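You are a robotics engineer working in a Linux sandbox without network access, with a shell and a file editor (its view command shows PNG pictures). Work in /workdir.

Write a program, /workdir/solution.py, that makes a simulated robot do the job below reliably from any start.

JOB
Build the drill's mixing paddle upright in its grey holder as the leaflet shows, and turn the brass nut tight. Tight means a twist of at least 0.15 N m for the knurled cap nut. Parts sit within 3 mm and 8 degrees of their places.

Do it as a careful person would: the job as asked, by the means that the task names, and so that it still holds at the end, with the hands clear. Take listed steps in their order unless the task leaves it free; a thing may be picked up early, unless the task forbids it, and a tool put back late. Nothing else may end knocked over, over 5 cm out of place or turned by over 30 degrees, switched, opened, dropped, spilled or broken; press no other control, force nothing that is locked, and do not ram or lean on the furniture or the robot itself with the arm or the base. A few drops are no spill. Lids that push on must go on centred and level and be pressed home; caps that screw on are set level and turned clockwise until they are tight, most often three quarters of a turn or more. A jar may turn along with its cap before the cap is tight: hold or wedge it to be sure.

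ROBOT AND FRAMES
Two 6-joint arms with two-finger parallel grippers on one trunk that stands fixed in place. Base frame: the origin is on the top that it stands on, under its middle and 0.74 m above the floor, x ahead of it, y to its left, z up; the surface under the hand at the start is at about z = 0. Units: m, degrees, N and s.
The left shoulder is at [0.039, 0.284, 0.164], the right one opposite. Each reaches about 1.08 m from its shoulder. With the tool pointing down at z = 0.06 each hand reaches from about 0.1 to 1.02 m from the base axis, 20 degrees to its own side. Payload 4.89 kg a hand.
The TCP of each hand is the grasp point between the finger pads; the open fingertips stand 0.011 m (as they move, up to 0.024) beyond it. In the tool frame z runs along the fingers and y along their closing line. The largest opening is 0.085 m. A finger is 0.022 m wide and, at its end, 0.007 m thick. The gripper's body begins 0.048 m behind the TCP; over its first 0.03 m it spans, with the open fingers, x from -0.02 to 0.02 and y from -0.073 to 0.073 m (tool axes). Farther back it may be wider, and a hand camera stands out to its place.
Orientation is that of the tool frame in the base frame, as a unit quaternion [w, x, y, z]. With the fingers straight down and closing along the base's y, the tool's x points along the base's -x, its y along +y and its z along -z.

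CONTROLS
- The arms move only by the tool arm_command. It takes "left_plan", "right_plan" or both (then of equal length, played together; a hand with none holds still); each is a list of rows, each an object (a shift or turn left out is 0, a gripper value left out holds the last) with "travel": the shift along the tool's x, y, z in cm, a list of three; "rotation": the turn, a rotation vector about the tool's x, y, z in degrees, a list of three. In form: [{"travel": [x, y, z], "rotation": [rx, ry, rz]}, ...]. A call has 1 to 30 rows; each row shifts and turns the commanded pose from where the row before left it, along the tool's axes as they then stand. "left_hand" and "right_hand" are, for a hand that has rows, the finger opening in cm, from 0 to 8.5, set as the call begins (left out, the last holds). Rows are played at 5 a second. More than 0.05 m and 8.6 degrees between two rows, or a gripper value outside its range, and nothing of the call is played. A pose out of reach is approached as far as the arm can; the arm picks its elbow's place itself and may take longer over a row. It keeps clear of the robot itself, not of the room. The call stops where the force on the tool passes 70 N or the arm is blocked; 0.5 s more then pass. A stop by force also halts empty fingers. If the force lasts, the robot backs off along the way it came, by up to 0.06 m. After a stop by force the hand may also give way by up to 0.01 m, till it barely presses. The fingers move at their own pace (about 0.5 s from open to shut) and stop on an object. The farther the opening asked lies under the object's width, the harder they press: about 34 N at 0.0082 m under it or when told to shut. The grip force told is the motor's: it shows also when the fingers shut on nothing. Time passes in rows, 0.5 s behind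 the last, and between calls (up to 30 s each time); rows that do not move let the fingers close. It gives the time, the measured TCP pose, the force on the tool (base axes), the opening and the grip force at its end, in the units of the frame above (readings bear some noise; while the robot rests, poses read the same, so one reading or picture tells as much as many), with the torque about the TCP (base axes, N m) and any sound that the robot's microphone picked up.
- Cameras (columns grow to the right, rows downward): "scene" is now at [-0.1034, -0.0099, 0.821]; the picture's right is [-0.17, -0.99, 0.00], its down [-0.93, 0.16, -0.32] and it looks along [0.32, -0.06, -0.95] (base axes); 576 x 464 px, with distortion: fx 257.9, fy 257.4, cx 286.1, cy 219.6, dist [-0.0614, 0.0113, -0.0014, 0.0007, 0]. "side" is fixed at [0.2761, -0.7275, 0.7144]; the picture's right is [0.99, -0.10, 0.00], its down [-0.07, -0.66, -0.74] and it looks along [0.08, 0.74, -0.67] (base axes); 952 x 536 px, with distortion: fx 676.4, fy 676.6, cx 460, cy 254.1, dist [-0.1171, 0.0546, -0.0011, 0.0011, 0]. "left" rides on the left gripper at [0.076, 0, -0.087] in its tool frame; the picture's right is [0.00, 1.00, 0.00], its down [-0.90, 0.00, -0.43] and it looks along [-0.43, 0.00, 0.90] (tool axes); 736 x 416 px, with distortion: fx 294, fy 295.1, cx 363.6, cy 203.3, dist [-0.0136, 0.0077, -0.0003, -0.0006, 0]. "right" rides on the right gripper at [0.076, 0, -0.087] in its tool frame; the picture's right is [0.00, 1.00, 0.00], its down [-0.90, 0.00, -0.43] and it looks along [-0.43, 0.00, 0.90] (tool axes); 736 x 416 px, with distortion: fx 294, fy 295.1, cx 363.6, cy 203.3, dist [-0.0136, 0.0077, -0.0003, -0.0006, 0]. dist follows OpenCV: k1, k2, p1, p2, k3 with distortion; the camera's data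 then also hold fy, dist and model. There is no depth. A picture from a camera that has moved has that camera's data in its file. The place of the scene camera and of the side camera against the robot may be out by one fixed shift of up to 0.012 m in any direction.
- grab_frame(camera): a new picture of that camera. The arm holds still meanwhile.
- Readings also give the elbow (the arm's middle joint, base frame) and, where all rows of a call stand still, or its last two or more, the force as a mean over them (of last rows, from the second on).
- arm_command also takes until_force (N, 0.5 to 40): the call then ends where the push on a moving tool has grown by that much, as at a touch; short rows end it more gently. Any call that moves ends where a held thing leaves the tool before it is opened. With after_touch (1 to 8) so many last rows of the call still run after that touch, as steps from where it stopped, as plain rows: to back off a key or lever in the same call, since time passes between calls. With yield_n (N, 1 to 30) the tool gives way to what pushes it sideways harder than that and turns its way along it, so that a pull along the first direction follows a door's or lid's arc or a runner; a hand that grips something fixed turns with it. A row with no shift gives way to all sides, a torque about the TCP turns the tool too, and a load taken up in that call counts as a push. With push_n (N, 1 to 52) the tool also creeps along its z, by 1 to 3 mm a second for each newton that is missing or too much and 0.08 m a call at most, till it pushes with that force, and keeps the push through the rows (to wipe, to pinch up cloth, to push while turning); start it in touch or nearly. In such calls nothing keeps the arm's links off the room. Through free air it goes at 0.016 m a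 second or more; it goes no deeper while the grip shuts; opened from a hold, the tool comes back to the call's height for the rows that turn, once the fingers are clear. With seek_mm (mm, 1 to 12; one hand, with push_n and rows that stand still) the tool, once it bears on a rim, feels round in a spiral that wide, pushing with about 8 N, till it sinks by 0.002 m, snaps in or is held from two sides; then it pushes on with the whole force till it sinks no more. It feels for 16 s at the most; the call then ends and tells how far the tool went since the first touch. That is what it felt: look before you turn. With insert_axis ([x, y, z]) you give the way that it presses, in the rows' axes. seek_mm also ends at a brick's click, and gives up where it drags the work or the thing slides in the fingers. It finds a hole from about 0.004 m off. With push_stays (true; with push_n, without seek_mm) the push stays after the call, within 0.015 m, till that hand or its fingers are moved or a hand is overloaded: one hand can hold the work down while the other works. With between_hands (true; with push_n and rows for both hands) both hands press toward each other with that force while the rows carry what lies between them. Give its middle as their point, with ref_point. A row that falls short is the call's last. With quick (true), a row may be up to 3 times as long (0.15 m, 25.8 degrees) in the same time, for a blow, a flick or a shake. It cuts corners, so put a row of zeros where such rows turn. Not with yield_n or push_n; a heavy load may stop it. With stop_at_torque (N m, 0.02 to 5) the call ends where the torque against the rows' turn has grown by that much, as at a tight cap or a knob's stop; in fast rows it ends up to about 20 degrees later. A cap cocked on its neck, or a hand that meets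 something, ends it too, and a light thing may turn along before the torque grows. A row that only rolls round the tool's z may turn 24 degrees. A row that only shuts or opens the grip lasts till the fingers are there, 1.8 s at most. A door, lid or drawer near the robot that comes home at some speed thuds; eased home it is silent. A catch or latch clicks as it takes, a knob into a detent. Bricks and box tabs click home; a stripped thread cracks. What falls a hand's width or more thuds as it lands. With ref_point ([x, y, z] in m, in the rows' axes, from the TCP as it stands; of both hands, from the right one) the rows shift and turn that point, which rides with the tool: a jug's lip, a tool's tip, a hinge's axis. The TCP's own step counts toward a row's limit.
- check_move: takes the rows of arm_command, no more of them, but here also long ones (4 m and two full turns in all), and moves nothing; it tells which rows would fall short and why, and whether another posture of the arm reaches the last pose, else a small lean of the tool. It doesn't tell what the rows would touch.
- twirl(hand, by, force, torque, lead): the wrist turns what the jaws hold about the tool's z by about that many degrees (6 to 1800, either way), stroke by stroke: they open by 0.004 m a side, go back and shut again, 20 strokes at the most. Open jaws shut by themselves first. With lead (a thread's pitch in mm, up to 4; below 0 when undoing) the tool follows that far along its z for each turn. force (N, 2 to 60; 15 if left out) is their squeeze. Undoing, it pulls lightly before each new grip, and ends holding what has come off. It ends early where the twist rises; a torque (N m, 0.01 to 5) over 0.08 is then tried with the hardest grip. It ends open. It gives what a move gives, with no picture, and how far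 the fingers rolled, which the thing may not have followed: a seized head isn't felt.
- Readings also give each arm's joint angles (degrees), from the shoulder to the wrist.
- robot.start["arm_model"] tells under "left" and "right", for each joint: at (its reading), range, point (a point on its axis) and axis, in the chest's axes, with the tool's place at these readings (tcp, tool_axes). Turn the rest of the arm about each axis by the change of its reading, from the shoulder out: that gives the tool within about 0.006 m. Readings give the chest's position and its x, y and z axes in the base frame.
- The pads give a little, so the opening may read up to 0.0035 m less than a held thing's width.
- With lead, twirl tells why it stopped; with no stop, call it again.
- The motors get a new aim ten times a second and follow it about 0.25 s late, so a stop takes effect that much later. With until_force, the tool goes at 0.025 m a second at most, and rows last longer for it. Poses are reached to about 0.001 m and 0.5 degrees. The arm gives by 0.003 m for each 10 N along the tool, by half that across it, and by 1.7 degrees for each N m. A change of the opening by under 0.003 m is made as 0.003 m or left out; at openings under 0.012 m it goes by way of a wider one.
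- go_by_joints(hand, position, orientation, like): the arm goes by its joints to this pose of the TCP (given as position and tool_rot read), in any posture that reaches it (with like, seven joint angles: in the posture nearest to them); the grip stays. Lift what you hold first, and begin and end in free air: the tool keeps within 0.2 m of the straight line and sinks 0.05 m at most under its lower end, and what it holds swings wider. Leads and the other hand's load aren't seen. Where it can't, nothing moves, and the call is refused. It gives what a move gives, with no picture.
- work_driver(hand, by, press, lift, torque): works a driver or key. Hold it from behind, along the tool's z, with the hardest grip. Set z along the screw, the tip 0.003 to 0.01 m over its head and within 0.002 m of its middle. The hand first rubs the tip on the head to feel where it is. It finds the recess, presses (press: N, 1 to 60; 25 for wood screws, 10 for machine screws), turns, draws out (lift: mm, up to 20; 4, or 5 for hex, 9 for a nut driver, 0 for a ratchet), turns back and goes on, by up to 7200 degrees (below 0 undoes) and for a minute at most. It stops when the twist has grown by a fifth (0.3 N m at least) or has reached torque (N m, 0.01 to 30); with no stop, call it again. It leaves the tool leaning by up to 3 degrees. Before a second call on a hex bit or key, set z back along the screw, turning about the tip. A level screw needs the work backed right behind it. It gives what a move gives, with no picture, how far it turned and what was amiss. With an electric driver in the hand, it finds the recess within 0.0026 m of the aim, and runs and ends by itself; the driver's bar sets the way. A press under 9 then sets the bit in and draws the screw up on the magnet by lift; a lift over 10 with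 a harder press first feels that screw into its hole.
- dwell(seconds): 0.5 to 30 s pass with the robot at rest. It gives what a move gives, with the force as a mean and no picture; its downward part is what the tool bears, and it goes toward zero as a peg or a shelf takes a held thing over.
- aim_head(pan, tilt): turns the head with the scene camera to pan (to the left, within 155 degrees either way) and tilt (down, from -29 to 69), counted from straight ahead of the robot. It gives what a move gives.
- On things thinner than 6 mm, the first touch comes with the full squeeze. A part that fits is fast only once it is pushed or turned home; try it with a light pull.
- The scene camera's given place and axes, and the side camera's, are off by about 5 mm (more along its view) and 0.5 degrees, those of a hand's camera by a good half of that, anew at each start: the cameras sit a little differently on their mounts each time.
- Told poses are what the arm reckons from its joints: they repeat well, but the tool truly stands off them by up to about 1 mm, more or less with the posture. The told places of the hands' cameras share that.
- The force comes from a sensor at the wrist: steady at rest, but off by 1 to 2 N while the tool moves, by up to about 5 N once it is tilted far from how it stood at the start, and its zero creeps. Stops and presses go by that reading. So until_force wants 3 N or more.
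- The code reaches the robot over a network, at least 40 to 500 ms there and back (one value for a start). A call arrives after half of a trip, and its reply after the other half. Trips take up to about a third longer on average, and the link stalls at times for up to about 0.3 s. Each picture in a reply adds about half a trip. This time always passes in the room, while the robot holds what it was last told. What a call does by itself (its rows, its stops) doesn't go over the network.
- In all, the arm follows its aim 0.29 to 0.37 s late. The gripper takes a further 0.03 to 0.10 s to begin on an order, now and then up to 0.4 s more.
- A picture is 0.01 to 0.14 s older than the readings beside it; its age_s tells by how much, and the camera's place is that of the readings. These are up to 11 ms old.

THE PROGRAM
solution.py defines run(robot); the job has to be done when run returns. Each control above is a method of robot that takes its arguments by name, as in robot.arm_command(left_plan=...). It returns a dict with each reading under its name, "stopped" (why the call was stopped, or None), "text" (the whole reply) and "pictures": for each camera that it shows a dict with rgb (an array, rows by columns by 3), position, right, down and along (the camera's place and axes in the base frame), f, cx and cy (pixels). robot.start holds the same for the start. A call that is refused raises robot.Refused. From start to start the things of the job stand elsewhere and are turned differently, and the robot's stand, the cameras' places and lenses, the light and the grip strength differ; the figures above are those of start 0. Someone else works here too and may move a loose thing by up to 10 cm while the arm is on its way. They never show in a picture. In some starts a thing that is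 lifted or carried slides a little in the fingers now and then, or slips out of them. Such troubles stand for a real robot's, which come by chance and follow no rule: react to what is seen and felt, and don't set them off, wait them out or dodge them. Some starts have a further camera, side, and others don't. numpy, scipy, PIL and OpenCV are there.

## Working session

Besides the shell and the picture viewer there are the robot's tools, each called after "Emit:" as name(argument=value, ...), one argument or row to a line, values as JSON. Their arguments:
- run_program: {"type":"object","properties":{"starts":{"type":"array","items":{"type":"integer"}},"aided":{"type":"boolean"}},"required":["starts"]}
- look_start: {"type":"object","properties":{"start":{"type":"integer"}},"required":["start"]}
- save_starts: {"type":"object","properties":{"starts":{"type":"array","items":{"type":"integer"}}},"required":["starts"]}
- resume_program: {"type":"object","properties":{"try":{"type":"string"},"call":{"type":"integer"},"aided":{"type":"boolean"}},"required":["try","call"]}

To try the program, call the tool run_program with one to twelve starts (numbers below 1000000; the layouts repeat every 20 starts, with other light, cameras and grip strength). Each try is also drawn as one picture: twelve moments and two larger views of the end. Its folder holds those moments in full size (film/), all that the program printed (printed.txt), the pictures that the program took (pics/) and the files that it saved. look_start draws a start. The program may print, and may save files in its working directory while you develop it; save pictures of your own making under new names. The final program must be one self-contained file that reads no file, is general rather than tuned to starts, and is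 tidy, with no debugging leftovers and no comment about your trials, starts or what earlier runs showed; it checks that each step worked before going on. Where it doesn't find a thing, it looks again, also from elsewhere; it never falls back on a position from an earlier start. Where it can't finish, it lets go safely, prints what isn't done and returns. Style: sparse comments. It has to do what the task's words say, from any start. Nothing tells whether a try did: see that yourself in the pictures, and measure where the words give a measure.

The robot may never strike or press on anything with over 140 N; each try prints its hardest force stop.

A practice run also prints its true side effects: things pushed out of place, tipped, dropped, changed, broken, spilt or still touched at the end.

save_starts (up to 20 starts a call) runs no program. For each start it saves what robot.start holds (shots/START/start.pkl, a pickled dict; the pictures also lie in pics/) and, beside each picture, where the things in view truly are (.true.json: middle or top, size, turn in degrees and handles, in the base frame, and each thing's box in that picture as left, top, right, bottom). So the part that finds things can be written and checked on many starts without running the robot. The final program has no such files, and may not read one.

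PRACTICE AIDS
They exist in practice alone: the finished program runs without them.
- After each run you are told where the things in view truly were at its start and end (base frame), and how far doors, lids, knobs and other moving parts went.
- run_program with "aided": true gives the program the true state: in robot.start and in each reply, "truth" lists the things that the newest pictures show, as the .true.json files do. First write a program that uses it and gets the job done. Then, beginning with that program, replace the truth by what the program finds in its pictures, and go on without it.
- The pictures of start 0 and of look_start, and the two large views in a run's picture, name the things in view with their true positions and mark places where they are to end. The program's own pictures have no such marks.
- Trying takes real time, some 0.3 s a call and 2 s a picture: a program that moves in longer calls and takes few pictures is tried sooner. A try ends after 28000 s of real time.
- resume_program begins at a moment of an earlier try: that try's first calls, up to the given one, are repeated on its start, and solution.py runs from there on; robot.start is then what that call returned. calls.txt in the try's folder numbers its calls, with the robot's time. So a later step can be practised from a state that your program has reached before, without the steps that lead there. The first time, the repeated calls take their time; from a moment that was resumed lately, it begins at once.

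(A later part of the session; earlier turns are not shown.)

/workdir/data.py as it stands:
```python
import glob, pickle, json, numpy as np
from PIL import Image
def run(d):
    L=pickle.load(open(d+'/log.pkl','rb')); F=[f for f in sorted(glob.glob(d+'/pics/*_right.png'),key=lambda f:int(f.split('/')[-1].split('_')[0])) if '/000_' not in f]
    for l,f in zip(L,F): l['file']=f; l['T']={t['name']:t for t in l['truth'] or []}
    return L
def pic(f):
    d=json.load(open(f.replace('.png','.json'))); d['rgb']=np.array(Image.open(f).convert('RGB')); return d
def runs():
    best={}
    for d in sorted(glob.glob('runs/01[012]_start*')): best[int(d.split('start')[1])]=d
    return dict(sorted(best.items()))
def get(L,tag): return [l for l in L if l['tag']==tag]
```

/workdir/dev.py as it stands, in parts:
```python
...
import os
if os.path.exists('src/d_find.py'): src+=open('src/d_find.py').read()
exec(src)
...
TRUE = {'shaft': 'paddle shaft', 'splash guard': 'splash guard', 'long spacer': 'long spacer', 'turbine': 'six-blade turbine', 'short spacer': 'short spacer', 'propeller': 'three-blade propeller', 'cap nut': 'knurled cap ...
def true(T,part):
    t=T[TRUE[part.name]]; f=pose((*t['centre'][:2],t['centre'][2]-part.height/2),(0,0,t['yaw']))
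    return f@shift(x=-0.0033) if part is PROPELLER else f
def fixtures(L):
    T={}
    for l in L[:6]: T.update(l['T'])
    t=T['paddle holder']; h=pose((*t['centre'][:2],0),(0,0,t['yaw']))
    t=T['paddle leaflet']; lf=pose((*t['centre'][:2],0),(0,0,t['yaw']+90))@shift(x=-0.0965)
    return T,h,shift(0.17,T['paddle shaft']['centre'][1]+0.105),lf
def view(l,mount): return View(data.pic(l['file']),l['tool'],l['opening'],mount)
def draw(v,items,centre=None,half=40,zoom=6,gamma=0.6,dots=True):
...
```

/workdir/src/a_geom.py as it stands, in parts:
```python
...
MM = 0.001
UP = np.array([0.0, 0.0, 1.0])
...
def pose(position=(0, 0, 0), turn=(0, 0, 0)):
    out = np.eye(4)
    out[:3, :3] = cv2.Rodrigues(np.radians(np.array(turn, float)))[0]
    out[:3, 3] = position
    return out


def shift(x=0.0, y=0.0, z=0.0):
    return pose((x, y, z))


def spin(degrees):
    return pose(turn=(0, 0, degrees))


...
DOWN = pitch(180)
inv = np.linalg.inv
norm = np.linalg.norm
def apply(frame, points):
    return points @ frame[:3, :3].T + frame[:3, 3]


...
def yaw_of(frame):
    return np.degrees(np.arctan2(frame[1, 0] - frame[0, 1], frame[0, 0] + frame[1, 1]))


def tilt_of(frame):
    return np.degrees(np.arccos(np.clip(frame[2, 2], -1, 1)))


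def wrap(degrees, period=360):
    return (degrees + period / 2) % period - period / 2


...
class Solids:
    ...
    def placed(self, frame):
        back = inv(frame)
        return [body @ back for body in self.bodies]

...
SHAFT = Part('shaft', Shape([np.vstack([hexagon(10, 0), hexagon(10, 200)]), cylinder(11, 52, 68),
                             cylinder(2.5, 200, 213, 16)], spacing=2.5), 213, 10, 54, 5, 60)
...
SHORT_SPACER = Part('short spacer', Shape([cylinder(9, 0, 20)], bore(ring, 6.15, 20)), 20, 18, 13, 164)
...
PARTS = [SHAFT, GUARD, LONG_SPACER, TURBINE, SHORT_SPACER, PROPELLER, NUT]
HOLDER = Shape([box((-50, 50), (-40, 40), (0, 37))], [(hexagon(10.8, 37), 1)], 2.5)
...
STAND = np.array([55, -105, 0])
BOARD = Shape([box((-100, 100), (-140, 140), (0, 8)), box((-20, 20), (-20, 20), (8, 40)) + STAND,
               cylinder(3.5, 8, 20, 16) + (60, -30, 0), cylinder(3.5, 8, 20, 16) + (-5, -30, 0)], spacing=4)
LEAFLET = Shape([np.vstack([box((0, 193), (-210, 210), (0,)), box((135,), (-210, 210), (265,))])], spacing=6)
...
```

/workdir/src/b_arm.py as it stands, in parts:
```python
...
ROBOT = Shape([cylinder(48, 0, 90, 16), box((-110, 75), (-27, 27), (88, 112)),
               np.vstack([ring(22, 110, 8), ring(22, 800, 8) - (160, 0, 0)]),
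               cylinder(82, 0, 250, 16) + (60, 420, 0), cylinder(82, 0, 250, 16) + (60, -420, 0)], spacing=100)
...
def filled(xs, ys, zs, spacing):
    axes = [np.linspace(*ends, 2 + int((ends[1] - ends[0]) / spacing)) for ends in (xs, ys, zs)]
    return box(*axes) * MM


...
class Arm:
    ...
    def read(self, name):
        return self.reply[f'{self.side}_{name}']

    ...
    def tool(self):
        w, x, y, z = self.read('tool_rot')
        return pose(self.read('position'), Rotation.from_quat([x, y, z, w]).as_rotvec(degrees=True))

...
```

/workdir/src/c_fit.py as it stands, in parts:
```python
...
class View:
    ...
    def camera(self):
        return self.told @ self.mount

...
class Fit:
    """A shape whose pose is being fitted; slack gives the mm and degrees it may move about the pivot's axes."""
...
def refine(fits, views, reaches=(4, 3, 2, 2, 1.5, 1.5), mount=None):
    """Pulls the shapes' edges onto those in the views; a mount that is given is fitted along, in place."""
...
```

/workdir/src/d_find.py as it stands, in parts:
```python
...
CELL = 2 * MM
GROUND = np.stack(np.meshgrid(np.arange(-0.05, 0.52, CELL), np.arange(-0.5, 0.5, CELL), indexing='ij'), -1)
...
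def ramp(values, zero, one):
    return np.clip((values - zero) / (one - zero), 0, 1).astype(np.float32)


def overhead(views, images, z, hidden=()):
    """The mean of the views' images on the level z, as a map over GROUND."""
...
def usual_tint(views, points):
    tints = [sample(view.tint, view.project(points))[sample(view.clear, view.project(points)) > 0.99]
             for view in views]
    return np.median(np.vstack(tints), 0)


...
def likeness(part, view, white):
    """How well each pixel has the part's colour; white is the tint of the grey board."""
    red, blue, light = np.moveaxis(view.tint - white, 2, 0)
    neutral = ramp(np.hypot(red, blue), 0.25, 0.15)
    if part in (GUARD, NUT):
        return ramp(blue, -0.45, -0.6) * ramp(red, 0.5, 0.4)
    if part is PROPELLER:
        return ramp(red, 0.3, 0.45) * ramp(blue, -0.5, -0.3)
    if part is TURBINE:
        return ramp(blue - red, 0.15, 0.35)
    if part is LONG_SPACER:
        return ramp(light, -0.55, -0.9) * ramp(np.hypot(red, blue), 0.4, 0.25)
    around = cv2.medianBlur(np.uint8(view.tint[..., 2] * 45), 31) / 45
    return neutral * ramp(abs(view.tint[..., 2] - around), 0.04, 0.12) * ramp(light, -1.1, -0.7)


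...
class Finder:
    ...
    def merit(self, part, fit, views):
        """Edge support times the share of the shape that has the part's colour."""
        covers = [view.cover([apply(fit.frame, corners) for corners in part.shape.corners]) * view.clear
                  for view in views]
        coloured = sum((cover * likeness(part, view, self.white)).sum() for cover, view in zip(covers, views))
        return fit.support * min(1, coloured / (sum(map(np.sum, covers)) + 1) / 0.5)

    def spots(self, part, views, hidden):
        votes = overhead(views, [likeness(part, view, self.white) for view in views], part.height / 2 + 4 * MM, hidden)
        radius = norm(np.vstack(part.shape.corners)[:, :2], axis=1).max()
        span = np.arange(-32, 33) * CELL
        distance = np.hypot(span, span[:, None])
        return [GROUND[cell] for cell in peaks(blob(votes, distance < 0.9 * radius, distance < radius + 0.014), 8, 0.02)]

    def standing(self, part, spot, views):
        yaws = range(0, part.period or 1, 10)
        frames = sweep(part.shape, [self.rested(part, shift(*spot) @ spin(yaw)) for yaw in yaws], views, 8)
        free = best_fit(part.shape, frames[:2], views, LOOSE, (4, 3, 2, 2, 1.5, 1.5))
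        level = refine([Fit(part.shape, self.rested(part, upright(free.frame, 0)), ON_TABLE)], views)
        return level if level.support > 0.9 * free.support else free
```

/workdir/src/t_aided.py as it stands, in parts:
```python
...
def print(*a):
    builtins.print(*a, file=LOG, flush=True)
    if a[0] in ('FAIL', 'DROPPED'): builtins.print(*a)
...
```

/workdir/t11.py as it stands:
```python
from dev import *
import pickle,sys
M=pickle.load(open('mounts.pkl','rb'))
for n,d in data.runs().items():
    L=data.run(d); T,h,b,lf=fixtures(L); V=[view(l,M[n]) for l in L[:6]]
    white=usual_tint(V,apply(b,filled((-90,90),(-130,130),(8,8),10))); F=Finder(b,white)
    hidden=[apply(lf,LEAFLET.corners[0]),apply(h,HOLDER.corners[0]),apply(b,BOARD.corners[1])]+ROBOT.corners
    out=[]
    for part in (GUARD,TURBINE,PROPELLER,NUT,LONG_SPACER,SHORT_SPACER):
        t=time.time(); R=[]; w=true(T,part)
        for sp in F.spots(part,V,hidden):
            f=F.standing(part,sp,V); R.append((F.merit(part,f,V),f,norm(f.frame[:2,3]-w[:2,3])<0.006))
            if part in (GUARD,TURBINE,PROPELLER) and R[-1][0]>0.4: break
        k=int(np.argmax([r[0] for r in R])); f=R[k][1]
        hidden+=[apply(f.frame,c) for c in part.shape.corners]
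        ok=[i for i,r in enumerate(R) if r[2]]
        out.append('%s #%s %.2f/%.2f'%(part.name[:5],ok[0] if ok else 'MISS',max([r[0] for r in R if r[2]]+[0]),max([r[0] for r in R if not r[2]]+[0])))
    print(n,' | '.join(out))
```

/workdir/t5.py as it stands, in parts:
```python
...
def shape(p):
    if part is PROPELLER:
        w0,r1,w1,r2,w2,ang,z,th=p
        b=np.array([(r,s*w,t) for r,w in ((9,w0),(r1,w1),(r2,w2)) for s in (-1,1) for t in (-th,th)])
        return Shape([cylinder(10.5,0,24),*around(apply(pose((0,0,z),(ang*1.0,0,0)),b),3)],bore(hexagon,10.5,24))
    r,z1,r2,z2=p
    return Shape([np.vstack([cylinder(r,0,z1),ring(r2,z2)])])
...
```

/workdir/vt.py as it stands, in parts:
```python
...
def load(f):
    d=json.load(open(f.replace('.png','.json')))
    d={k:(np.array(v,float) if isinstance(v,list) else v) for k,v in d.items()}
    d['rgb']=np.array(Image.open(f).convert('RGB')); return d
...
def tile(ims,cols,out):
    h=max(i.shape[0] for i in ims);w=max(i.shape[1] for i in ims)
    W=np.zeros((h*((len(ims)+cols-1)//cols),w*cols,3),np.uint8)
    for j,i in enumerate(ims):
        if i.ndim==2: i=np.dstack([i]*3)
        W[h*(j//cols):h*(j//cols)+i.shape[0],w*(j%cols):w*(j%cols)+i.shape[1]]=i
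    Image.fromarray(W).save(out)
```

```bash
cd /workdir && python3 - <<'E'
s=open('src/d_find.py').read()
s=s.replace("""    around = cv2.medianBlur(np.uint8(view.tint[..., 2] * 45), 31) / 45
    return neutral * ramp(abs(view.tint[..., 2] - around), 0.04, 0.12) * ramp(light, -1.1, -0.7)
""","""    around = cv2.medianBlur(np.uint8(view.rgb[..., 2]), 31) + 8.0
    return neutral * ramp((view.rgb[..., 2] + 8) / around, 1.02, 1.1)
""")
s=s.replace("part.height / 2 + 4 * MM, hidden","0.02, hidden")
open('src/d_find.py','w').write(s)
E
python3 t11.py
```

```text
1 splas #0 0.73/0.00 | turbi #0 0.65/0.00 | prope #0 0.68/0.00 | cap n #0 0.67/0.14 | long  #0 0.69/0.27 | short #MISS 0.00/0.20
2 splas #0 0.69/0.00 | turbi #0 0.58/0.00 | prope #0 0.63/0.00 | cap n #0 0.62/0.14 | long  #0 0.52/0.24 | short #MISS 0.00/0.20
3 splas #0 0.69/0.00 | turbi #0 0.63/0.00 | prope #0 0.64/0.00 | cap n #0 0.66/0.18 | long  #0 0.65/0.21 | short #MISS 0.00/0.19
4 splas #0 0.62/0.00 | turbi #0 0.58/0.00 | prope #0 0.65/0.00 | cap n #0 0.66/0.13 | long  #0 0.62/0.23 | short #MISS 0.00/0.27
5 splas #0 0.68/0.00 | turbi #0 0.50/0.00 | prope #0 0.63/0.00 | cap n #0 0.68/0.15 | long  #0 0.59/0.23 | short #MISS 0.00/0.21
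6 splas #0 0.68/0.00 | turbi #0 0.65/0.00 | prope #0 0.69/0.00 | cap n #0 0.61/0.17 | long  #0 0.58/0.20 | short #MISS 0.00/0.18
7 splas #0 0.72/0.00 | turbi #0 0.63/0.00 | prope #0 0.67/0.00 | cap n #0 0.68/0.17 | long  #0 0.64/0.16 | short #MISS 0.00/0.19
8 splas #0 0.60/0.00 | turbi #0 0.63/0.00 | prope #0 0.60/0.00 | cap n #0 0.67/0.16 | long  #0 0.63/0.21 | short #MISS 0.00/0.21
9 splas #0 0.74/0.00 | turbi #0 0.68/0.00 | prope #0 0.68/0.00 | cap n #0 0.66/0.15 | long  #0 0.68/0.19 | short #MISS 0.00/0.21
10 splas #0 0.77/0.00 | turbi #0 0.65/0.00 | prope #0 0.69/0.00 | cap n #0 0.74/0.16 | long  #0 0.72/0.20 | short #MISS 0.00/0.20
11 splas #0 0.69/0.00 | turbi #0 0.62/0.00 | prope #0 0.64/0.00 | cap n #0 0.71/0.21 | long  #0 0.56/0.20 | short #MISS 0.00/0.17
12 splas #0 0.72/0.00 | turbi #0 0.68/0.00 | prope #0 0.72/0.00 | cap n #0 0.73/0.17 | long  #0 0.69/0.24 | short #MISS 0.00/0.19
13 splas #0 0.62/0.00 | turbi #0 0.47/0.00 | prope #0 0.64/0.00 | cap n #0 0.69/0.01 | long  #0 0.63/0.19 | short #MISS 0.00/0.19
14 splas #0 0.73/0.00 | turbi #0 0.69/0.00 | prope #0 0.71/0.00 | cap n #0 0.68/0.15 | long  #0 0.64/0.25 | short #MISS 0.00/0.19
15 splas #0 0.62/0.00 | turbi #0 0.55/0.00 | prope #0 0.70/0.00 | cap n #0 0.70/0.12 | long  #0 0.58/0.21 | short #MISS 0.00/0.17
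16 splas #0 0.63/0.00 | turbi #0 0.57/0.00 | prope #0 0.57/0.00 | cap n #0 0.68/0.16 | long  #0 0.58/0.15 | short #MISS 0.00/0.21
```

```bash
cd /workdir && cat > t12.py <<'E'
from dev import *
import pickle,sys
M=pickle.load(open('mounts.pkl','rb')); ims=[]
for n in (1,9,15,16):
    L=data.run(data.runs()[n]); T,h,b,lf=fixtures(L); V=[view(l,M[n]) for l in L[:6]]
    white=usual_tint(V,apply(b,filled((-90,90),(-130,130),(8,8),10))); F=Finder(b,white)
    hidden=[apply(lf,LEAFLET.corners[0]),apply(h,HOLDER.corners[0]),apply(b,BOARD.corners[1])]+ROBOT.corners
    m=overhead(V,[likeness(SHORT_SPACER,v,white) for v in V],0.02,hidden); im=np.dstack([(m*255).astype(np.uint8)]*3)
    for sp in F.spots(SHORT_SPACER,V,hidden): cv2.circle(im,tuple(int(k) for k in ((sp-GROUND[0,0])/CELL)[::-1]),10,(0,255,0))
    ims+=[im,(likeness(SHORT_SPACER,V[2],white)*255).astype(np.uint8)[:285]]
tile(ims,2,'v/a.png')
E
python3 t12.py
```

```text
(no output)
```

View /workdir/v/a.png

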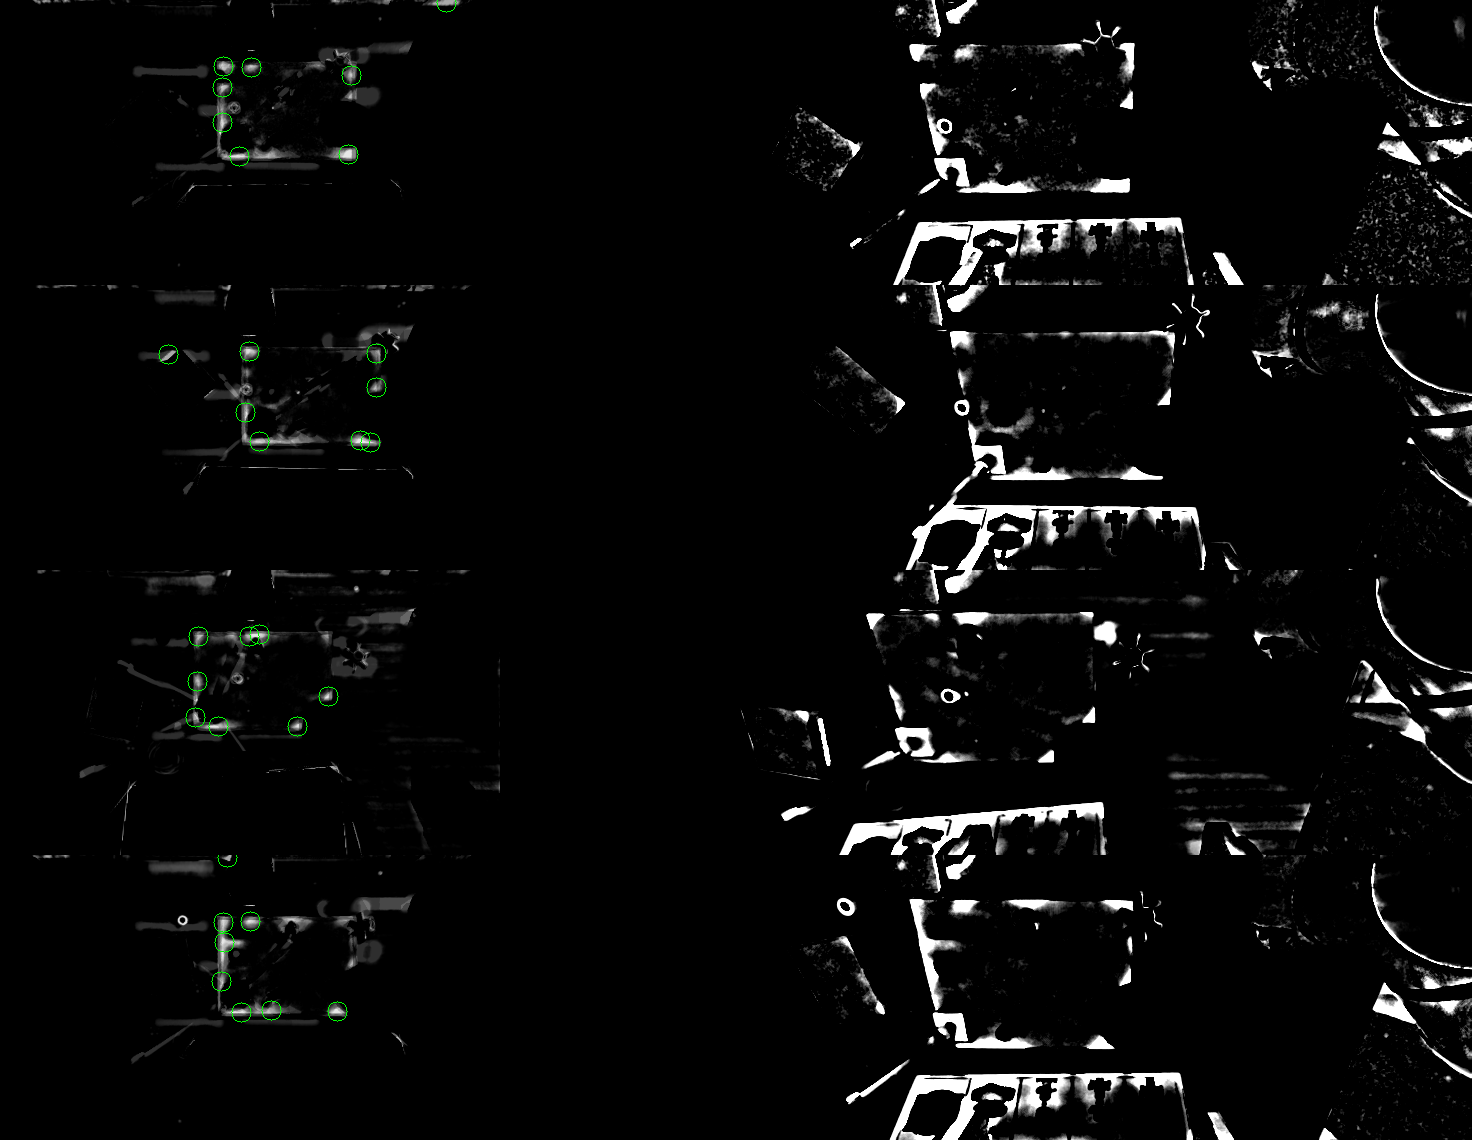

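```bash
cd /workdir && python3 - <<'E'
s=open('src/d_find.py').read()
s=s.replace("""    around = cv2.medianBlur(np.uint8(view.rgb[..., 2]), 31) + 8.0
    return neutral * ramp((view.rgb[..., 2] + 8) / around, 1.02, 1.1)
""","""    return ramp(np.hypot(red, blue), 0.3, 0.2) * ramp(light, -1.2, -0.8)


def highlights(view):
    light = view.tint[..., 2]
    return ramp(cv2.morphologyEx(light, cv2.MORPH_TOPHAT, cv2.getStructuringElement(cv2.MORPH_ELLIPSE, (13, 13))),
                0.06, 0.3)
""")
s=s.replace("    neutral = ramp(np.hypot(red, blue), 0.25, 0.15)\n","")
s=s.replace("""        votes = overhead(views, [likeness(part, view, self.white) for view in views], 0.02, hidden)
""","""        images = [likeness(part, view, self.white) * (highlights(view) if part is SHORT_SPACER else 1) for view in views]
        votes = overhead(views, images, 0.022, hidden)
""")
open('src/d_find.py','w').write(s)
E
python3 t11.py
```

```text
1 splas #0 0.73/0.00 | turbi #0 0.65/0.00 | prope #0 0.68/0.00 | cap n #0 0.67/0.14 | long  #0 0.69/0.22 | short #0 0.75/0.28
2 splas #0 0.69/0.00 | turbi #0 0.58/0.00 | prope #0 0.63/0.00 | cap n #0 0.62/0.14 | long  #0 0.52/0.24 | short #0 0.68/0.27
3 splas #0 0.69/0.00 | turbi #0 0.63/0.00 | prope #0 0.64/0.00 | cap n #0 0.66/0.18 | long  #0 0.65/0.21 | short #0 0.71/0.30
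4 splas #0 0.62/0.00 | turbi #0 0.58/0.00 | prope #0 0.65/0.00 | cap n #0 0.66/0.13 | long  #0 0.62/0.20 | short #0 0.65/0.31
5 splas #0 0.68/0.00 | turbi #0 0.50/0.00 | prope #0 0.63/0.00 | cap n #0 0.68/0.15 | long  #0 0.59/0.22 | short #1 0.63/0.31
6 splas #0 0.68/0.00 | turbi #0 0.65/0.00 | prope #0 0.69/0.00 | cap n #0 0.61/0.17 | long  #0 0.58/0.20 | short #0 0.68/0.34
7 splas #0 0.72/0.00 | turbi #0 0.63/0.00 | prope #0 0.67/0.00 | cap n #0 0.68/0.17 | long  #0 0.64/0.16 | short #0 0.72/0.27
8 splas #0 0.60/0.00 | turbi #0 0.63/0.00 | prope #0 0.60/0.00 | cap n #0 0.67/0.16 | long  #0 0.63/0.21 | short #0 0.70/0.27
9 splas #0 0.74/0.00 | turbi #0 0.68/0.00 | prope #0 0.68/0.00 | cap n #0 0.66/0.14 | long  #0 0.68/0.18 | short #0 0.74/0.24
10 splas #0 0.77/0.00 | turbi #0 0.65/0.00 | prope #0 0.69/0.00 | cap n #0 0.74/0.16 | long  #0 0.72/0.23 | short #0 0.71/0.25
11 splas #0 0.69/0.00 | turbi #0 0.62/0.00 | prope #0 0.64/0.00 | cap n #0 0.71/0.15 | long  #0 0.56/0.20 | short #0 0.67/0.29
12 splas #0 0.72/0.00 | turbi #0 0.68/0.00 | prope #0 0.72/0.00 | cap n #0 0.73/0.17 | long  #0 0.69/0.24 | short #0 0.74/0.32
13 splas #0 0.62/0.00 | turbi #0 0.47/0.00 | prope #0 0.64/0.00 | cap n #0 0.69/0.10 | long  #0 0.63/0.17 | short #0 0.61/0.34
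14 splas #0 0.73/0.00 | turbi #0 0.69/0.00 | prope #0 0.71/0.00 | cap n #0 0.68/0.15 | long  #0 0.64/0.24 | short #0 0.77/0.31
15 splas #0 0.62/0.00 | turbi #0 0.55/0.00 | prope #0 0.70/0.00 | cap n #0 0.70/0.13 | long  #0 0.58/0.21 | short #0 0.57/0.28
16 splas #0 0.63/0.00 | turbi #0 0.57/0.00 | prope #0 0.57/0.00 | cap n #0 0.68/0.15 | long  #0 0.58/0.17 | short #0 0.65/0.28
```

```bash
cd /workdir && cat >> src/d_find.py <<'E'


def centred(tool, frame):
    """The part's pose as the closing pads leave it: its axis in the plane midway between them."""
    held = inv(tool) @ frame
    side = np.cross(held[:3, 2], held[:3, 2] * (1, 0, 1))
    held[:3, :3] = pose(turn=np.degrees(side))[:3, :3] @ held[:3, :3]
    held[1, 3] = 0
    return tool @ held


def fit_held(part, frame, view):
    """Between the pads a part can slide, pitch and twist, but not move along their closing line."""
    frame = centred(view.tool, frame)
    pivot = frame @ spin(yaw_of(inv(frame) @ view.tool @ DOWN)) @ shift(z=part.height - part.bite / 2)
    starts = [frame @ shift(z=slip) @ spin(twist) for slip in (0, -0.004) for twist in range(0, part.period or 1, 12)]
    return max((refine([Fit(part.shape, start, (3, 0.5, 3, 0.5, 5, 15), pivot)], [view], (6, 4, 3, 2, 2, 1.5))
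                for start in starts), key=lambda fit: fit.support)
E
cat > t13.py <<'E'
from dev import *
import pickle,sys
M=pickle.load(open('mounts.pkl','rb')); R={}
for n,d in data.runs().items():
    L=data.run(d); T,h,b,lf=fixtures(L); V=[view(l,M[n]) for l in L[:6]]
    white=usual_tint(V,apply(b,filled((-90,90),(-130,130),(8,8),10))); F=Finder(b,white)
    for part in PARTS[1:]:
        I=[i for i,l in enumerate(L) if l['tag']==part.name+':shut']
        if not I: continue
        i=I[-1]; vs=[view(L[i-2],M[n]),view(L[i-1],M[n])]; w=true(L[i-1]['T'],part); tt=L[i-1]['T'][TRUE[part.name]]['tilt']
        f=F.standing(part,w[:2,3]+(0.002,-0.002),vs); c=UP*part.height/2
        e=(apply(f.frame,c)-apply(w,c))*1000; s='%d %s pre %s yaw %.1f tilt %.0f/%d m%.2f'%(n,part.name[:7].ljust(7),e.round(1),wrap(yaw_of(inv(w)@f.frame),part.period or 1e-3),tilt_of(f.frame),tt,F.merit(part,f,vs))
        held=inv(L[i]['tool'])@f.frame; R.setdefault((part.name,'pre'),[]).append(np.r_[e,wrap(yaw_of(inv(w)@f.frame),part.period or 1e-3),tilt_of(f.frame)-tt,f.support])
        for l in L[i+2:i+3]:
            if l['opening']<0.005 or not l['tag'].endswith('over'): continue
            v=view(l,M[n]); g=fit_held(part,l['tool']@held,v); w=true(l['T'],part); tt=l['T'][TRUE[part.name]]['tilt']
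            e=(apply(g.frame,c)-apply(w,c))@l['tool'][:3,:3]*1000; ey=wrap(yaw_of(inv(w)@g.frame),part.period or 1e-3)
            R.setdefault((part.name,'held'),[]).append(np.r_[e,ey,tilt_of(g.frame)-tt,g.support])
            s+=' | held %s yaw %.1f tilt %.0f/%d m%.2f'%(e.round(1),ey,tilt_of(g.frame),tt,F.merit(part,g,[v]))
            if norm(e[:2])>1.3 or abs(ey)>2 or abs(tilt_of(g.frame)-tt)>3 or g.support<0.4: print(s)
for k,a in R.items(): print(k,'mean',np.mean(a,0),'sd',np.std(a,0),'min s',np.min(a,0)[-1].round(2))
E
python3 t13.py
```

```text
1 splash  pre [-0.3  0.2 -0. ] yaw 0.0 tilt 0/0 m0.72 | held [ 1.4  0.8 -0.9] yaw 0.0 tilt 1/0 m0.64
1 short s pre [ 1.  -0.9  2.3] yaw -0.0 tilt 11/0 m0.75 | held [ 1.4  0.7 -1.6] yaw -0.0 tilt 1/2 m0.35
2 splash  pre [-1.1 -0.6  0. ] yaw 0.0 tilt 0/0 m0.78 | held [ 1.3  0.3 -0.8] yaw 0.0 tilt 1/0 m0.63
3 splash  pre [-0.4 -0.7  0. ] yaw -0.0 tilt 7/7 m0.72 | held [ 1.5 -0.5 -1.7] yaw 0.0 tilt 4/5 m0.59
4 short s pre [1.2 0.8 0.5] yaw 0.0 tilt 8/0 m0.77 | held [-3.1 -0.4  2.4] yaw -0.0 tilt 9/0 m0.46
6 short s pre [0.5 0.2 0.1] yaw 0.0 tilt 8/0 m0.76 | held [-0.9  0.   0. ] yaw -0.0 tilt 9/0 m0.57
9 splash  pre [-0.6  0.1  0. ] yaw -0.0 tilt 0/0 m0.72 | held [ 2.   0.3 -0.6] yaw 0.0 tilt 1/0 m0.67
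10 splash  pre [ 0.1 -0.3 -0. ] yaw 0.0 tilt 0/0 m0.73 | held [ 1.1 -0.9 -0.5] yaw -0.0 tilt 0/0 m0.67
11 long sp pre [-0.5  0.4 -0.5] yaw 0.0 tilt 0/0 m0.65 | held [-1.   1.   1.3] yaw 0.0 tilt 0/0 m0.51
11 short s pre [-1.3  0.7  0. ] yaw -0.0 tilt 0/0 m0.74 | held [-1.5 -0.3  2.7] yaw -0.0 tilt 2/1 m0.52
12 splash  pre [-0.1 -0.8 -0. ] yaw -0.0 tilt 0/0 m0.69 | held [ 1.9 -0.6 -0.4] yaw 0.0 tilt 1/0 m0.71
12 short s pre [ 0.9 -0.6 -1.8] yaw -0.0 tilt 3/0 m0.82 | held [-1.6 -0.7  3.6] yaw -0.0 tilt 1/0 m0.59
13 splash  pre [-0.1 -0.8  0. ] yaw 0.0 tilt 0/0 m0.68 | held [ 1.8 -0.4 -0.6] yaw -0.0 tilt 0/0 m0.62
13 turbine pre [ 0.5 -0.9  0. ] yaw 0.2 tilt 0/0 m0.66 | held [ 0.7 -1.1 -0.8] yaw -0.5 tilt 0/0 m0.70
16 splash  pre [-0.3 -0.4  1.3] yaw 0.0 tilt 7/8 m0.69 | held [ 1.6  0.  -2.2] yaw 0.0 tilt 3/5 m0.62
16 turbine pre [ 0.3 -0.  -0.3] yaw -0.5 tilt 14/14 m0.64 | held [-0.7  0.7  0.6] yaw 4.3 tilt 12/14 m0.39
('splash guard', 'pre') mean [-0.3  -0.19  0.08  0.   -0.12  0.71] sd [0.37 0.53 0.31 0.   0.27 0.03] min s 0.63
('splash guard', 'held') mean [ 1.16 -0.06 -0.91 -0.    0.23  0.64] sd [0.5  0.46 0.52 0.   0.62 0.03] min s 0.59
('long spacer', 'pre') mean [-0.18 -0.4  -0.5  -0.    0.    0.66] sd [0.41 0.51 0.   0.   0.   0.03] min s 0.61
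('long spacer', 'held') mean [-0.25 -0.06  0.97 -0.    0.3   0.62] sd [0.62 0.52 0.43 0.   0.51 0.03] min s 0.57
('turbine', 'pre') mean [-0.01 -0.54  0.01 -0.12 -0.5   0.66] sd [0.52 0.68 0.3  0.31 1.52 0.07] min s 0.43
('turbine', 'held') mean [ 0.2  -0.07 -0.15  0.28  0.03  0.63] sd [0.49 0.53 0.5  1.21 0.64 0.08] min s 0.39
('short spacer', 'pre') mean [-0.01 -0.03  0.09 -0.    2.51  0.74] sd [0.77 0.61 0.85 0.   3.97 0.05] min s 0.66
('short spacer', 'held') mean [-0.48 -0.21  0.64 -0.    2.4   0.53] sd [1.17 0.43 1.46 0.   3.03 0.04] min s 0.48
('propeller', 'pre') mean [-0.18 -0.27 -0.   -0.09  0.    0.73] sd [0.31 0.46 0.   0.2  0.   0.04] min s 0.63
('propeller', 'held') mean [ 0.15 -0.02  0.08 -0.3   0.16  0.63] sd [0.41 0.54 0.57 0.38 1.07 0.06] min s 0.44
('cap nut', 'pre') mean [0.05 0.09 0.   0.   0.   0.68] sd [0.5  0.34 0.   0.   0.   0.07] min s 0.53
```

```bash
cd /workdir && cat > t14.py <<'E'
from dev import *
import pickle,sys
M=pickle.load(open('mounts.pkl','rb')); ims=[]; part=SHORT_SPACER
for n in (1,4,11,12):
    L=data.run(data.runs()[n])
    for tag in ('side','pre','shut','over'):
        l=data.get(L,part.name+':'+tag)[-1]; v=view(l,M[n]); f=true(l['T'],part)
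        ims.append(draw(v,[(part.shape,f)],apply(f,UP*part.height/2),half=50,zoom=3.6,gamma=.9))
tile(ims,4,'v/a.png')
# free-depth fits, by part
for part in PARTS[1:]:
    E=[]
    for n,d in data.runs().items():
        L=data.run(d); I=[i for i,l in enumerate(L) if l['tag']==part.name+':shut']
        if not I or L[I[-1]]['T'][TRUE[part.name]]['tilt']>0: continue
        r=[]
        for l in L[I[-1]-2:I[-1]+1]:
            v=view(l,M[n]); w=true(l['T'],part); f=refine([Fit(part.shape,w,(10,10,10,.01,.01,5))],[v]); e=f.frame[:3,3]-w[:3,3]
            r+=[e[2]*1000,(v.camera[2,3]-w[2,3])*1000]
        E.append(r)
    print(part.name,'dz,height for side, pre, shut',np.median(E,0),np.std(E,0)[::2])
print('mount',np.mean([m[:3,3] for m in M.values()],0)*1000,np.std([m[:3,3] for m in M.values()],0)*1000)
E
python3 t14.py
```

```text
splash guard dz,height for side, pre, shut [ -1.91 343.26   0.18 167.37   0.7  118.03] [1.19 0.57 0.58]
long spacer dz,height for side, pre, shut [-10.35 345.73  -3.12 191.71  -2.16 141.47] [2.6  0.96 0.57]
turbine dz,height for side, pre, shut [  1.89 351.77   0.81 175.87   0.61 126.49] [2.38 2.43 0.51]
short spacer dz,height for side, pre, shut [  1.84 357.76   0.02 182.67  -0.25 132.37] [3.26 0.83 1.74]
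propeller dz,height for side, pre, shut [ -3.49 344.54  -0.19 175.64  -0.19 125.84] [0.67 0.47 0.53]
cap nut dz,height for side, pre, shut [ -0.69 365.74  -0.18 186.59   0.22 137.16] [1.49 1.   0.97]
mount [ 0.22 -1.39 -1.42] [1.67 1.6  2.  ]
```

View /workdir/v/a.png

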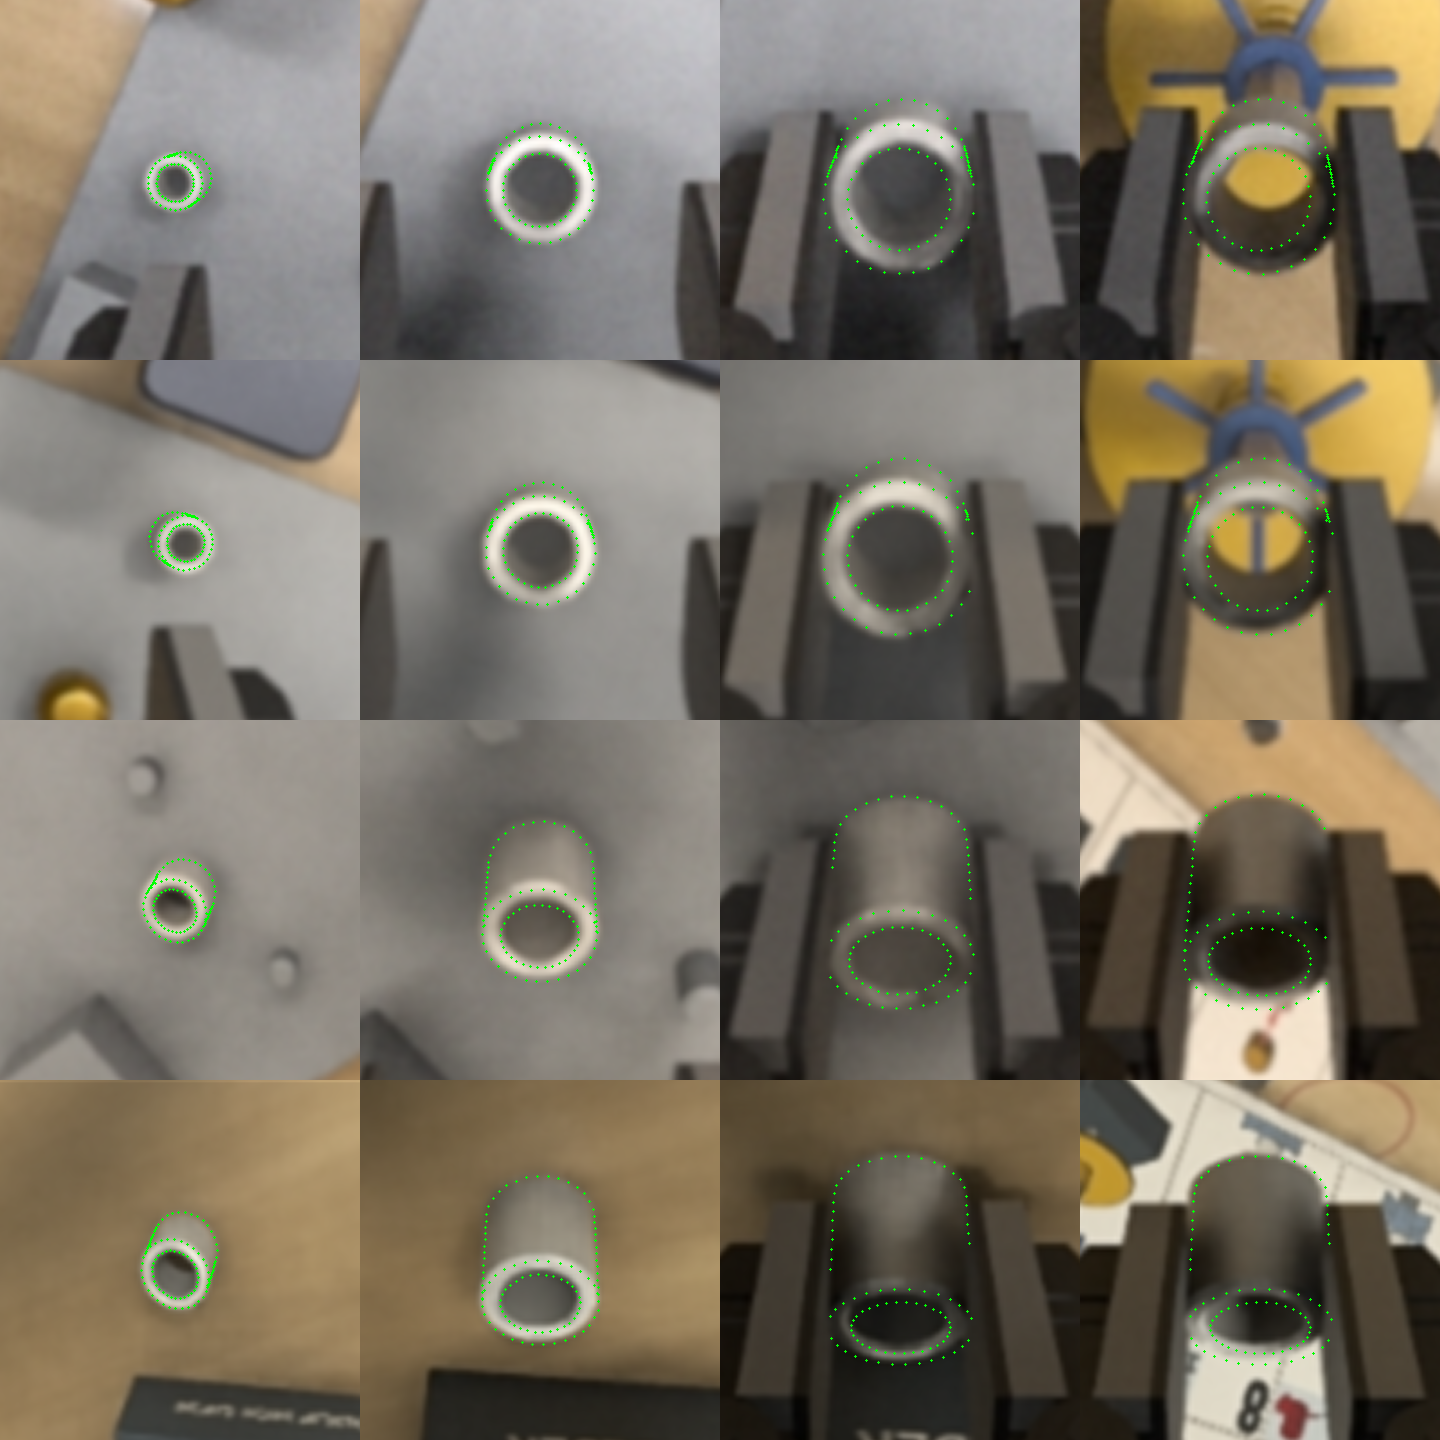

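```bash
cd /workdir && cat > t15.py <<'E'
from dev import *
import pickle,sys
M=pickle.load(open('mounts.pkl','rb')); ims=[]; part=SHAFT; top=UP*0.2
for n,d in data.runs().items():
    L=data.run(d); T,h,b,lf=fixtures(L); V=[view(l,M[n]) for l in L[:6]]
    w=true(T,SHAFT); f0=b@shift(*STAND*MM)@shift(z=0.008)@spin(90)
    f=refine([Fit(SHAFT.shape,f0,(.5,.5,.3,2,2,3),screens=BOARD.solids.placed(b))],V)
    s='%d stand top %s yaw %.1f s%.2f'%(n,((apply(f.frame,top)-apply(w,top))*1000).round(1),wrap(yaw_of(inv(w)@f.frame),60),f.support)
    l=data.get(L,'shaft:over')[-1]; l0=data.get(L,'shaft:shut')[-1]; v=view(l,M[n]); w=true(l['T'],SHAFT)
    fr=centred(l['tool'],l['tool']@inv(l0['tool'])@f.frame); pivot=fr@spin(yaw_of(inv(fr)@v.tool@DOWN))@shift(z=0.18)
    g=refine([Fit(SHAFT.shape,fr,(1,.5,3,.5,3,1),pivot)],[v],(6,4,3,2,2,1.5)); c=UP*0.1065
    s+=' | held mid %s tilt %.1f/%d s%.2f'%(((apply(g.frame,c)-apply(w,c))*1000).round(1),tilt_of(g.frame),l['T']['paddle shaft']['tilt'],g.support)
    if n in (1,4,7,15): ims.append(draw(v,[(SHAFT.shape,g.frame),(HOLDER,h)],apply(g.frame,UP*.14),half=100,zoom=1.9,gamma=.8))
    tips=[]
    for k,p in enumerate(PARTS[:6]):
        ll=data.get(L,p.name+':after')
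        if not ll: continue
        l=ll[-1]; v=view(l,M[n]); t=l['T']['paddle holder']; h=pose((*t['centre'][:2],0),(0,0,t['yaw'])); w=true(l['T'],SHAFT)
        scr=HOLDER.solids.placed(h)+[q for pp in PARTS[1:k+1] for q in pp.shape.solids.placed(true(l['T'],pp))]
        g=refine([Fit(SHAFT.shape,h@shift(z=0.005),(.3,.3,.3,1.5,1.5,3),h@shift(z=0.02),scr)],[v],(8,6,4,3,2,1.5))
        tips.append(np.r_[(apply(g.frame,top)-h[:3,3])[:2]*1000,wrap(yaw_of(inv(h)@g.frame),60),g.support,(w[:2,3]-h[:2,3])*1000,wrap(yaw_of(inv(h)@w),60)])
        if n in (1,4,7,15) and k in (0,2,4): ims.append(draw(v,[(SHAFT.shape,g.frame)],apply(g.frame,UP*.16),half=70,zoom=2.7,gamma=.8))
    print(s); 
    if n in (1,4,7,15,9): print(np.array(tips))
tile(ims,4,'v/a.png')
E
python3 t15.py
```

```text
1 stand top [ 0.4 -0.2  0.6] yaw -0.7 s0.50 | held mid [-0.9  0.6  1. ] tilt 0.8/1 s0.53
[[-1.99 -0.07 -0.44  0.55  0.    0.    0.  ]
 [-1.59 -0.79  1.83  0.69  0.    0.    0.  ]
 [-1.59 -0.39 -0.75  0.68  0.    0.    0.  ]
 [-1.7   0.05 -0.93  0.53  0.    0.    0.  ]
 [-1.51 -0.53  0.09  0.34 -1.    0.    0.  ]
 [-0.63 -0.25  0.02  0.54 -1.    0.    0.  ]]
2 stand top [-0.6 -0.3  0.7] yaw -3.6 s0.45 | held mid [-0.3 -0.5  1. ] tilt 0.8/0 s0.65
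3 stand top [1.5 0.5 0.8] yaw -1.0 s0.40 | held mid [0.6 0.2 1.8] tilt 1.2/0 s0.59
4 stand top [0.8 0.3 0.8] yaw -1.5 s0.45 | held mid [ 0.9 -0.3  0.6] tilt 0.3/0 s0.57
[[ 0.04 -0.22  0.03  0.53  0.    0.    0.  ]
 [-0.41 -0.8  -1.02  0.59  0.    0.    0.  ]
 [-0.49 -0.7  -0.51  0.5   0.    0.    0.  ]
 [-0.08 -0.56  0.24  0.41  0.    0.    0.  ]
 [-0.87  0.15 -0.14  0.35  0.    0.    0.  ]
 [ 0.77 -0.37  0.02  0.44  0.    0.    0.  ]]
5 stand top [0.8 0.7 0.7] yaw -1.8 s0.46 | held mid [0.1 0.5 0.8] tilt 0.7/0 s0.63
6 stand top [1.8 0.1 0.6] yaw -0.9 s0.40 | held mid [0.8 0.1 0.7] tilt 0.8/0 s0.56
7 stand top [-0.3  1.   0.5] yaw 4.2 s0.51 | held mid [ 0.3  0.7 -0.2] tilt 0.2/0 s0.56
[[-0.72 -0.35  0.46  0.6   0.    0.    0.  ]
 [-1.09 -0.94 -1.14  0.61  0.    0.    0.  ]
 [-1.1  -0.47 -0.86  0.59  0.    0.    0.  ]
 [-0.83 -0.67 -0.7   0.48  0.    0.    0.  ]
 [-1.09 -0.8   0.94  0.45  0.    0.    0.  ]
 [-1.46 -1.19  0.03  0.48  0.    0.    0.  ]]
8 stand top [0.  0.7 0.8] yaw -4.0 s0.45 | held mid [1.1 0.1 0.9] tilt 0.1/0 s0.61
9 stand top [0.4 1.9 0.4] yaw -1.1 s0.49 | held mid [0.2 0.  0.7] tilt 0.8/0 s0.58
[[ 0.05 -0.72  0.2   0.55  0.    0.   -0.  ]
 [-0.86 -1.4   0.36  0.61  0.    0.   -0.  ]
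 [-0.82 -1.44 -0.15  0.65  0.    0.   -0.  ]
 [-0.65 -1.39  0.69  0.62  0.    0.   -0.  ]
 [-0.87 -1.34  0.22  0.48  0.    0.   -0.  ]
 [ 1.57 -1.15 -0.01  0.5   1.   -1.   -0.  ]]
10 stand top [ 0.9 -0.1  0.7] yaw -1.4 s0.49 | held mid [-0.2 -0.3  1. ] tilt 0.4/0 s0.65
11 stand top [-0.2  0.2  0.7] yaw -1.6 s0.48 | held mid [-0.4  0.4  1.9] tilt 0.5/1 s0.60
12 stand top [ 1.  -0.   0.6] yaw -2.5 s0.49 | held mid [ 0.7 -0.9  0.8] tilt 0.6/0 s0.66
13 stand top [0.3 0.4 0.6] yaw -3.3 s0.42 | held mid [ 1.  -0.3  0.2] tilt 0.5/0 s0.60
14 stand top [0.2 0.  0.7] yaw -0.9 s0.57 | held mid [-0.4 -0.5  3.3] tilt 0.6/0 s0.61
15 stand top [ 0.4 -0.1  0.9] yaw -1.9 s0.50 | held mid [ 0.2 -0.2  0.6] tilt 0.5/0 s0.58
[[ 0.32  0.71  0.31  0.57  0.    0.    0.  ]
 [-0.33 -0.21  0.59  0.58  0.    0.    0.  ]
 [-0.54 -0.42  1.13  0.58  0.    0.    0.  ]
 [ 0.3  -0.36  0.28  0.48  0.    0.    0.  ]
 [ 0.09 -0.43  0.1   0.42  0.    0.    0.  ]
 [-0.22  0.69  0.01  0.41  0.    0.    0.  ]]
16 stand top [0.5 2.1 0.5] yaw 1.9 s0.38 | held mid [0.4 0.1 0.4] tilt 1.1/0 s0.61
```

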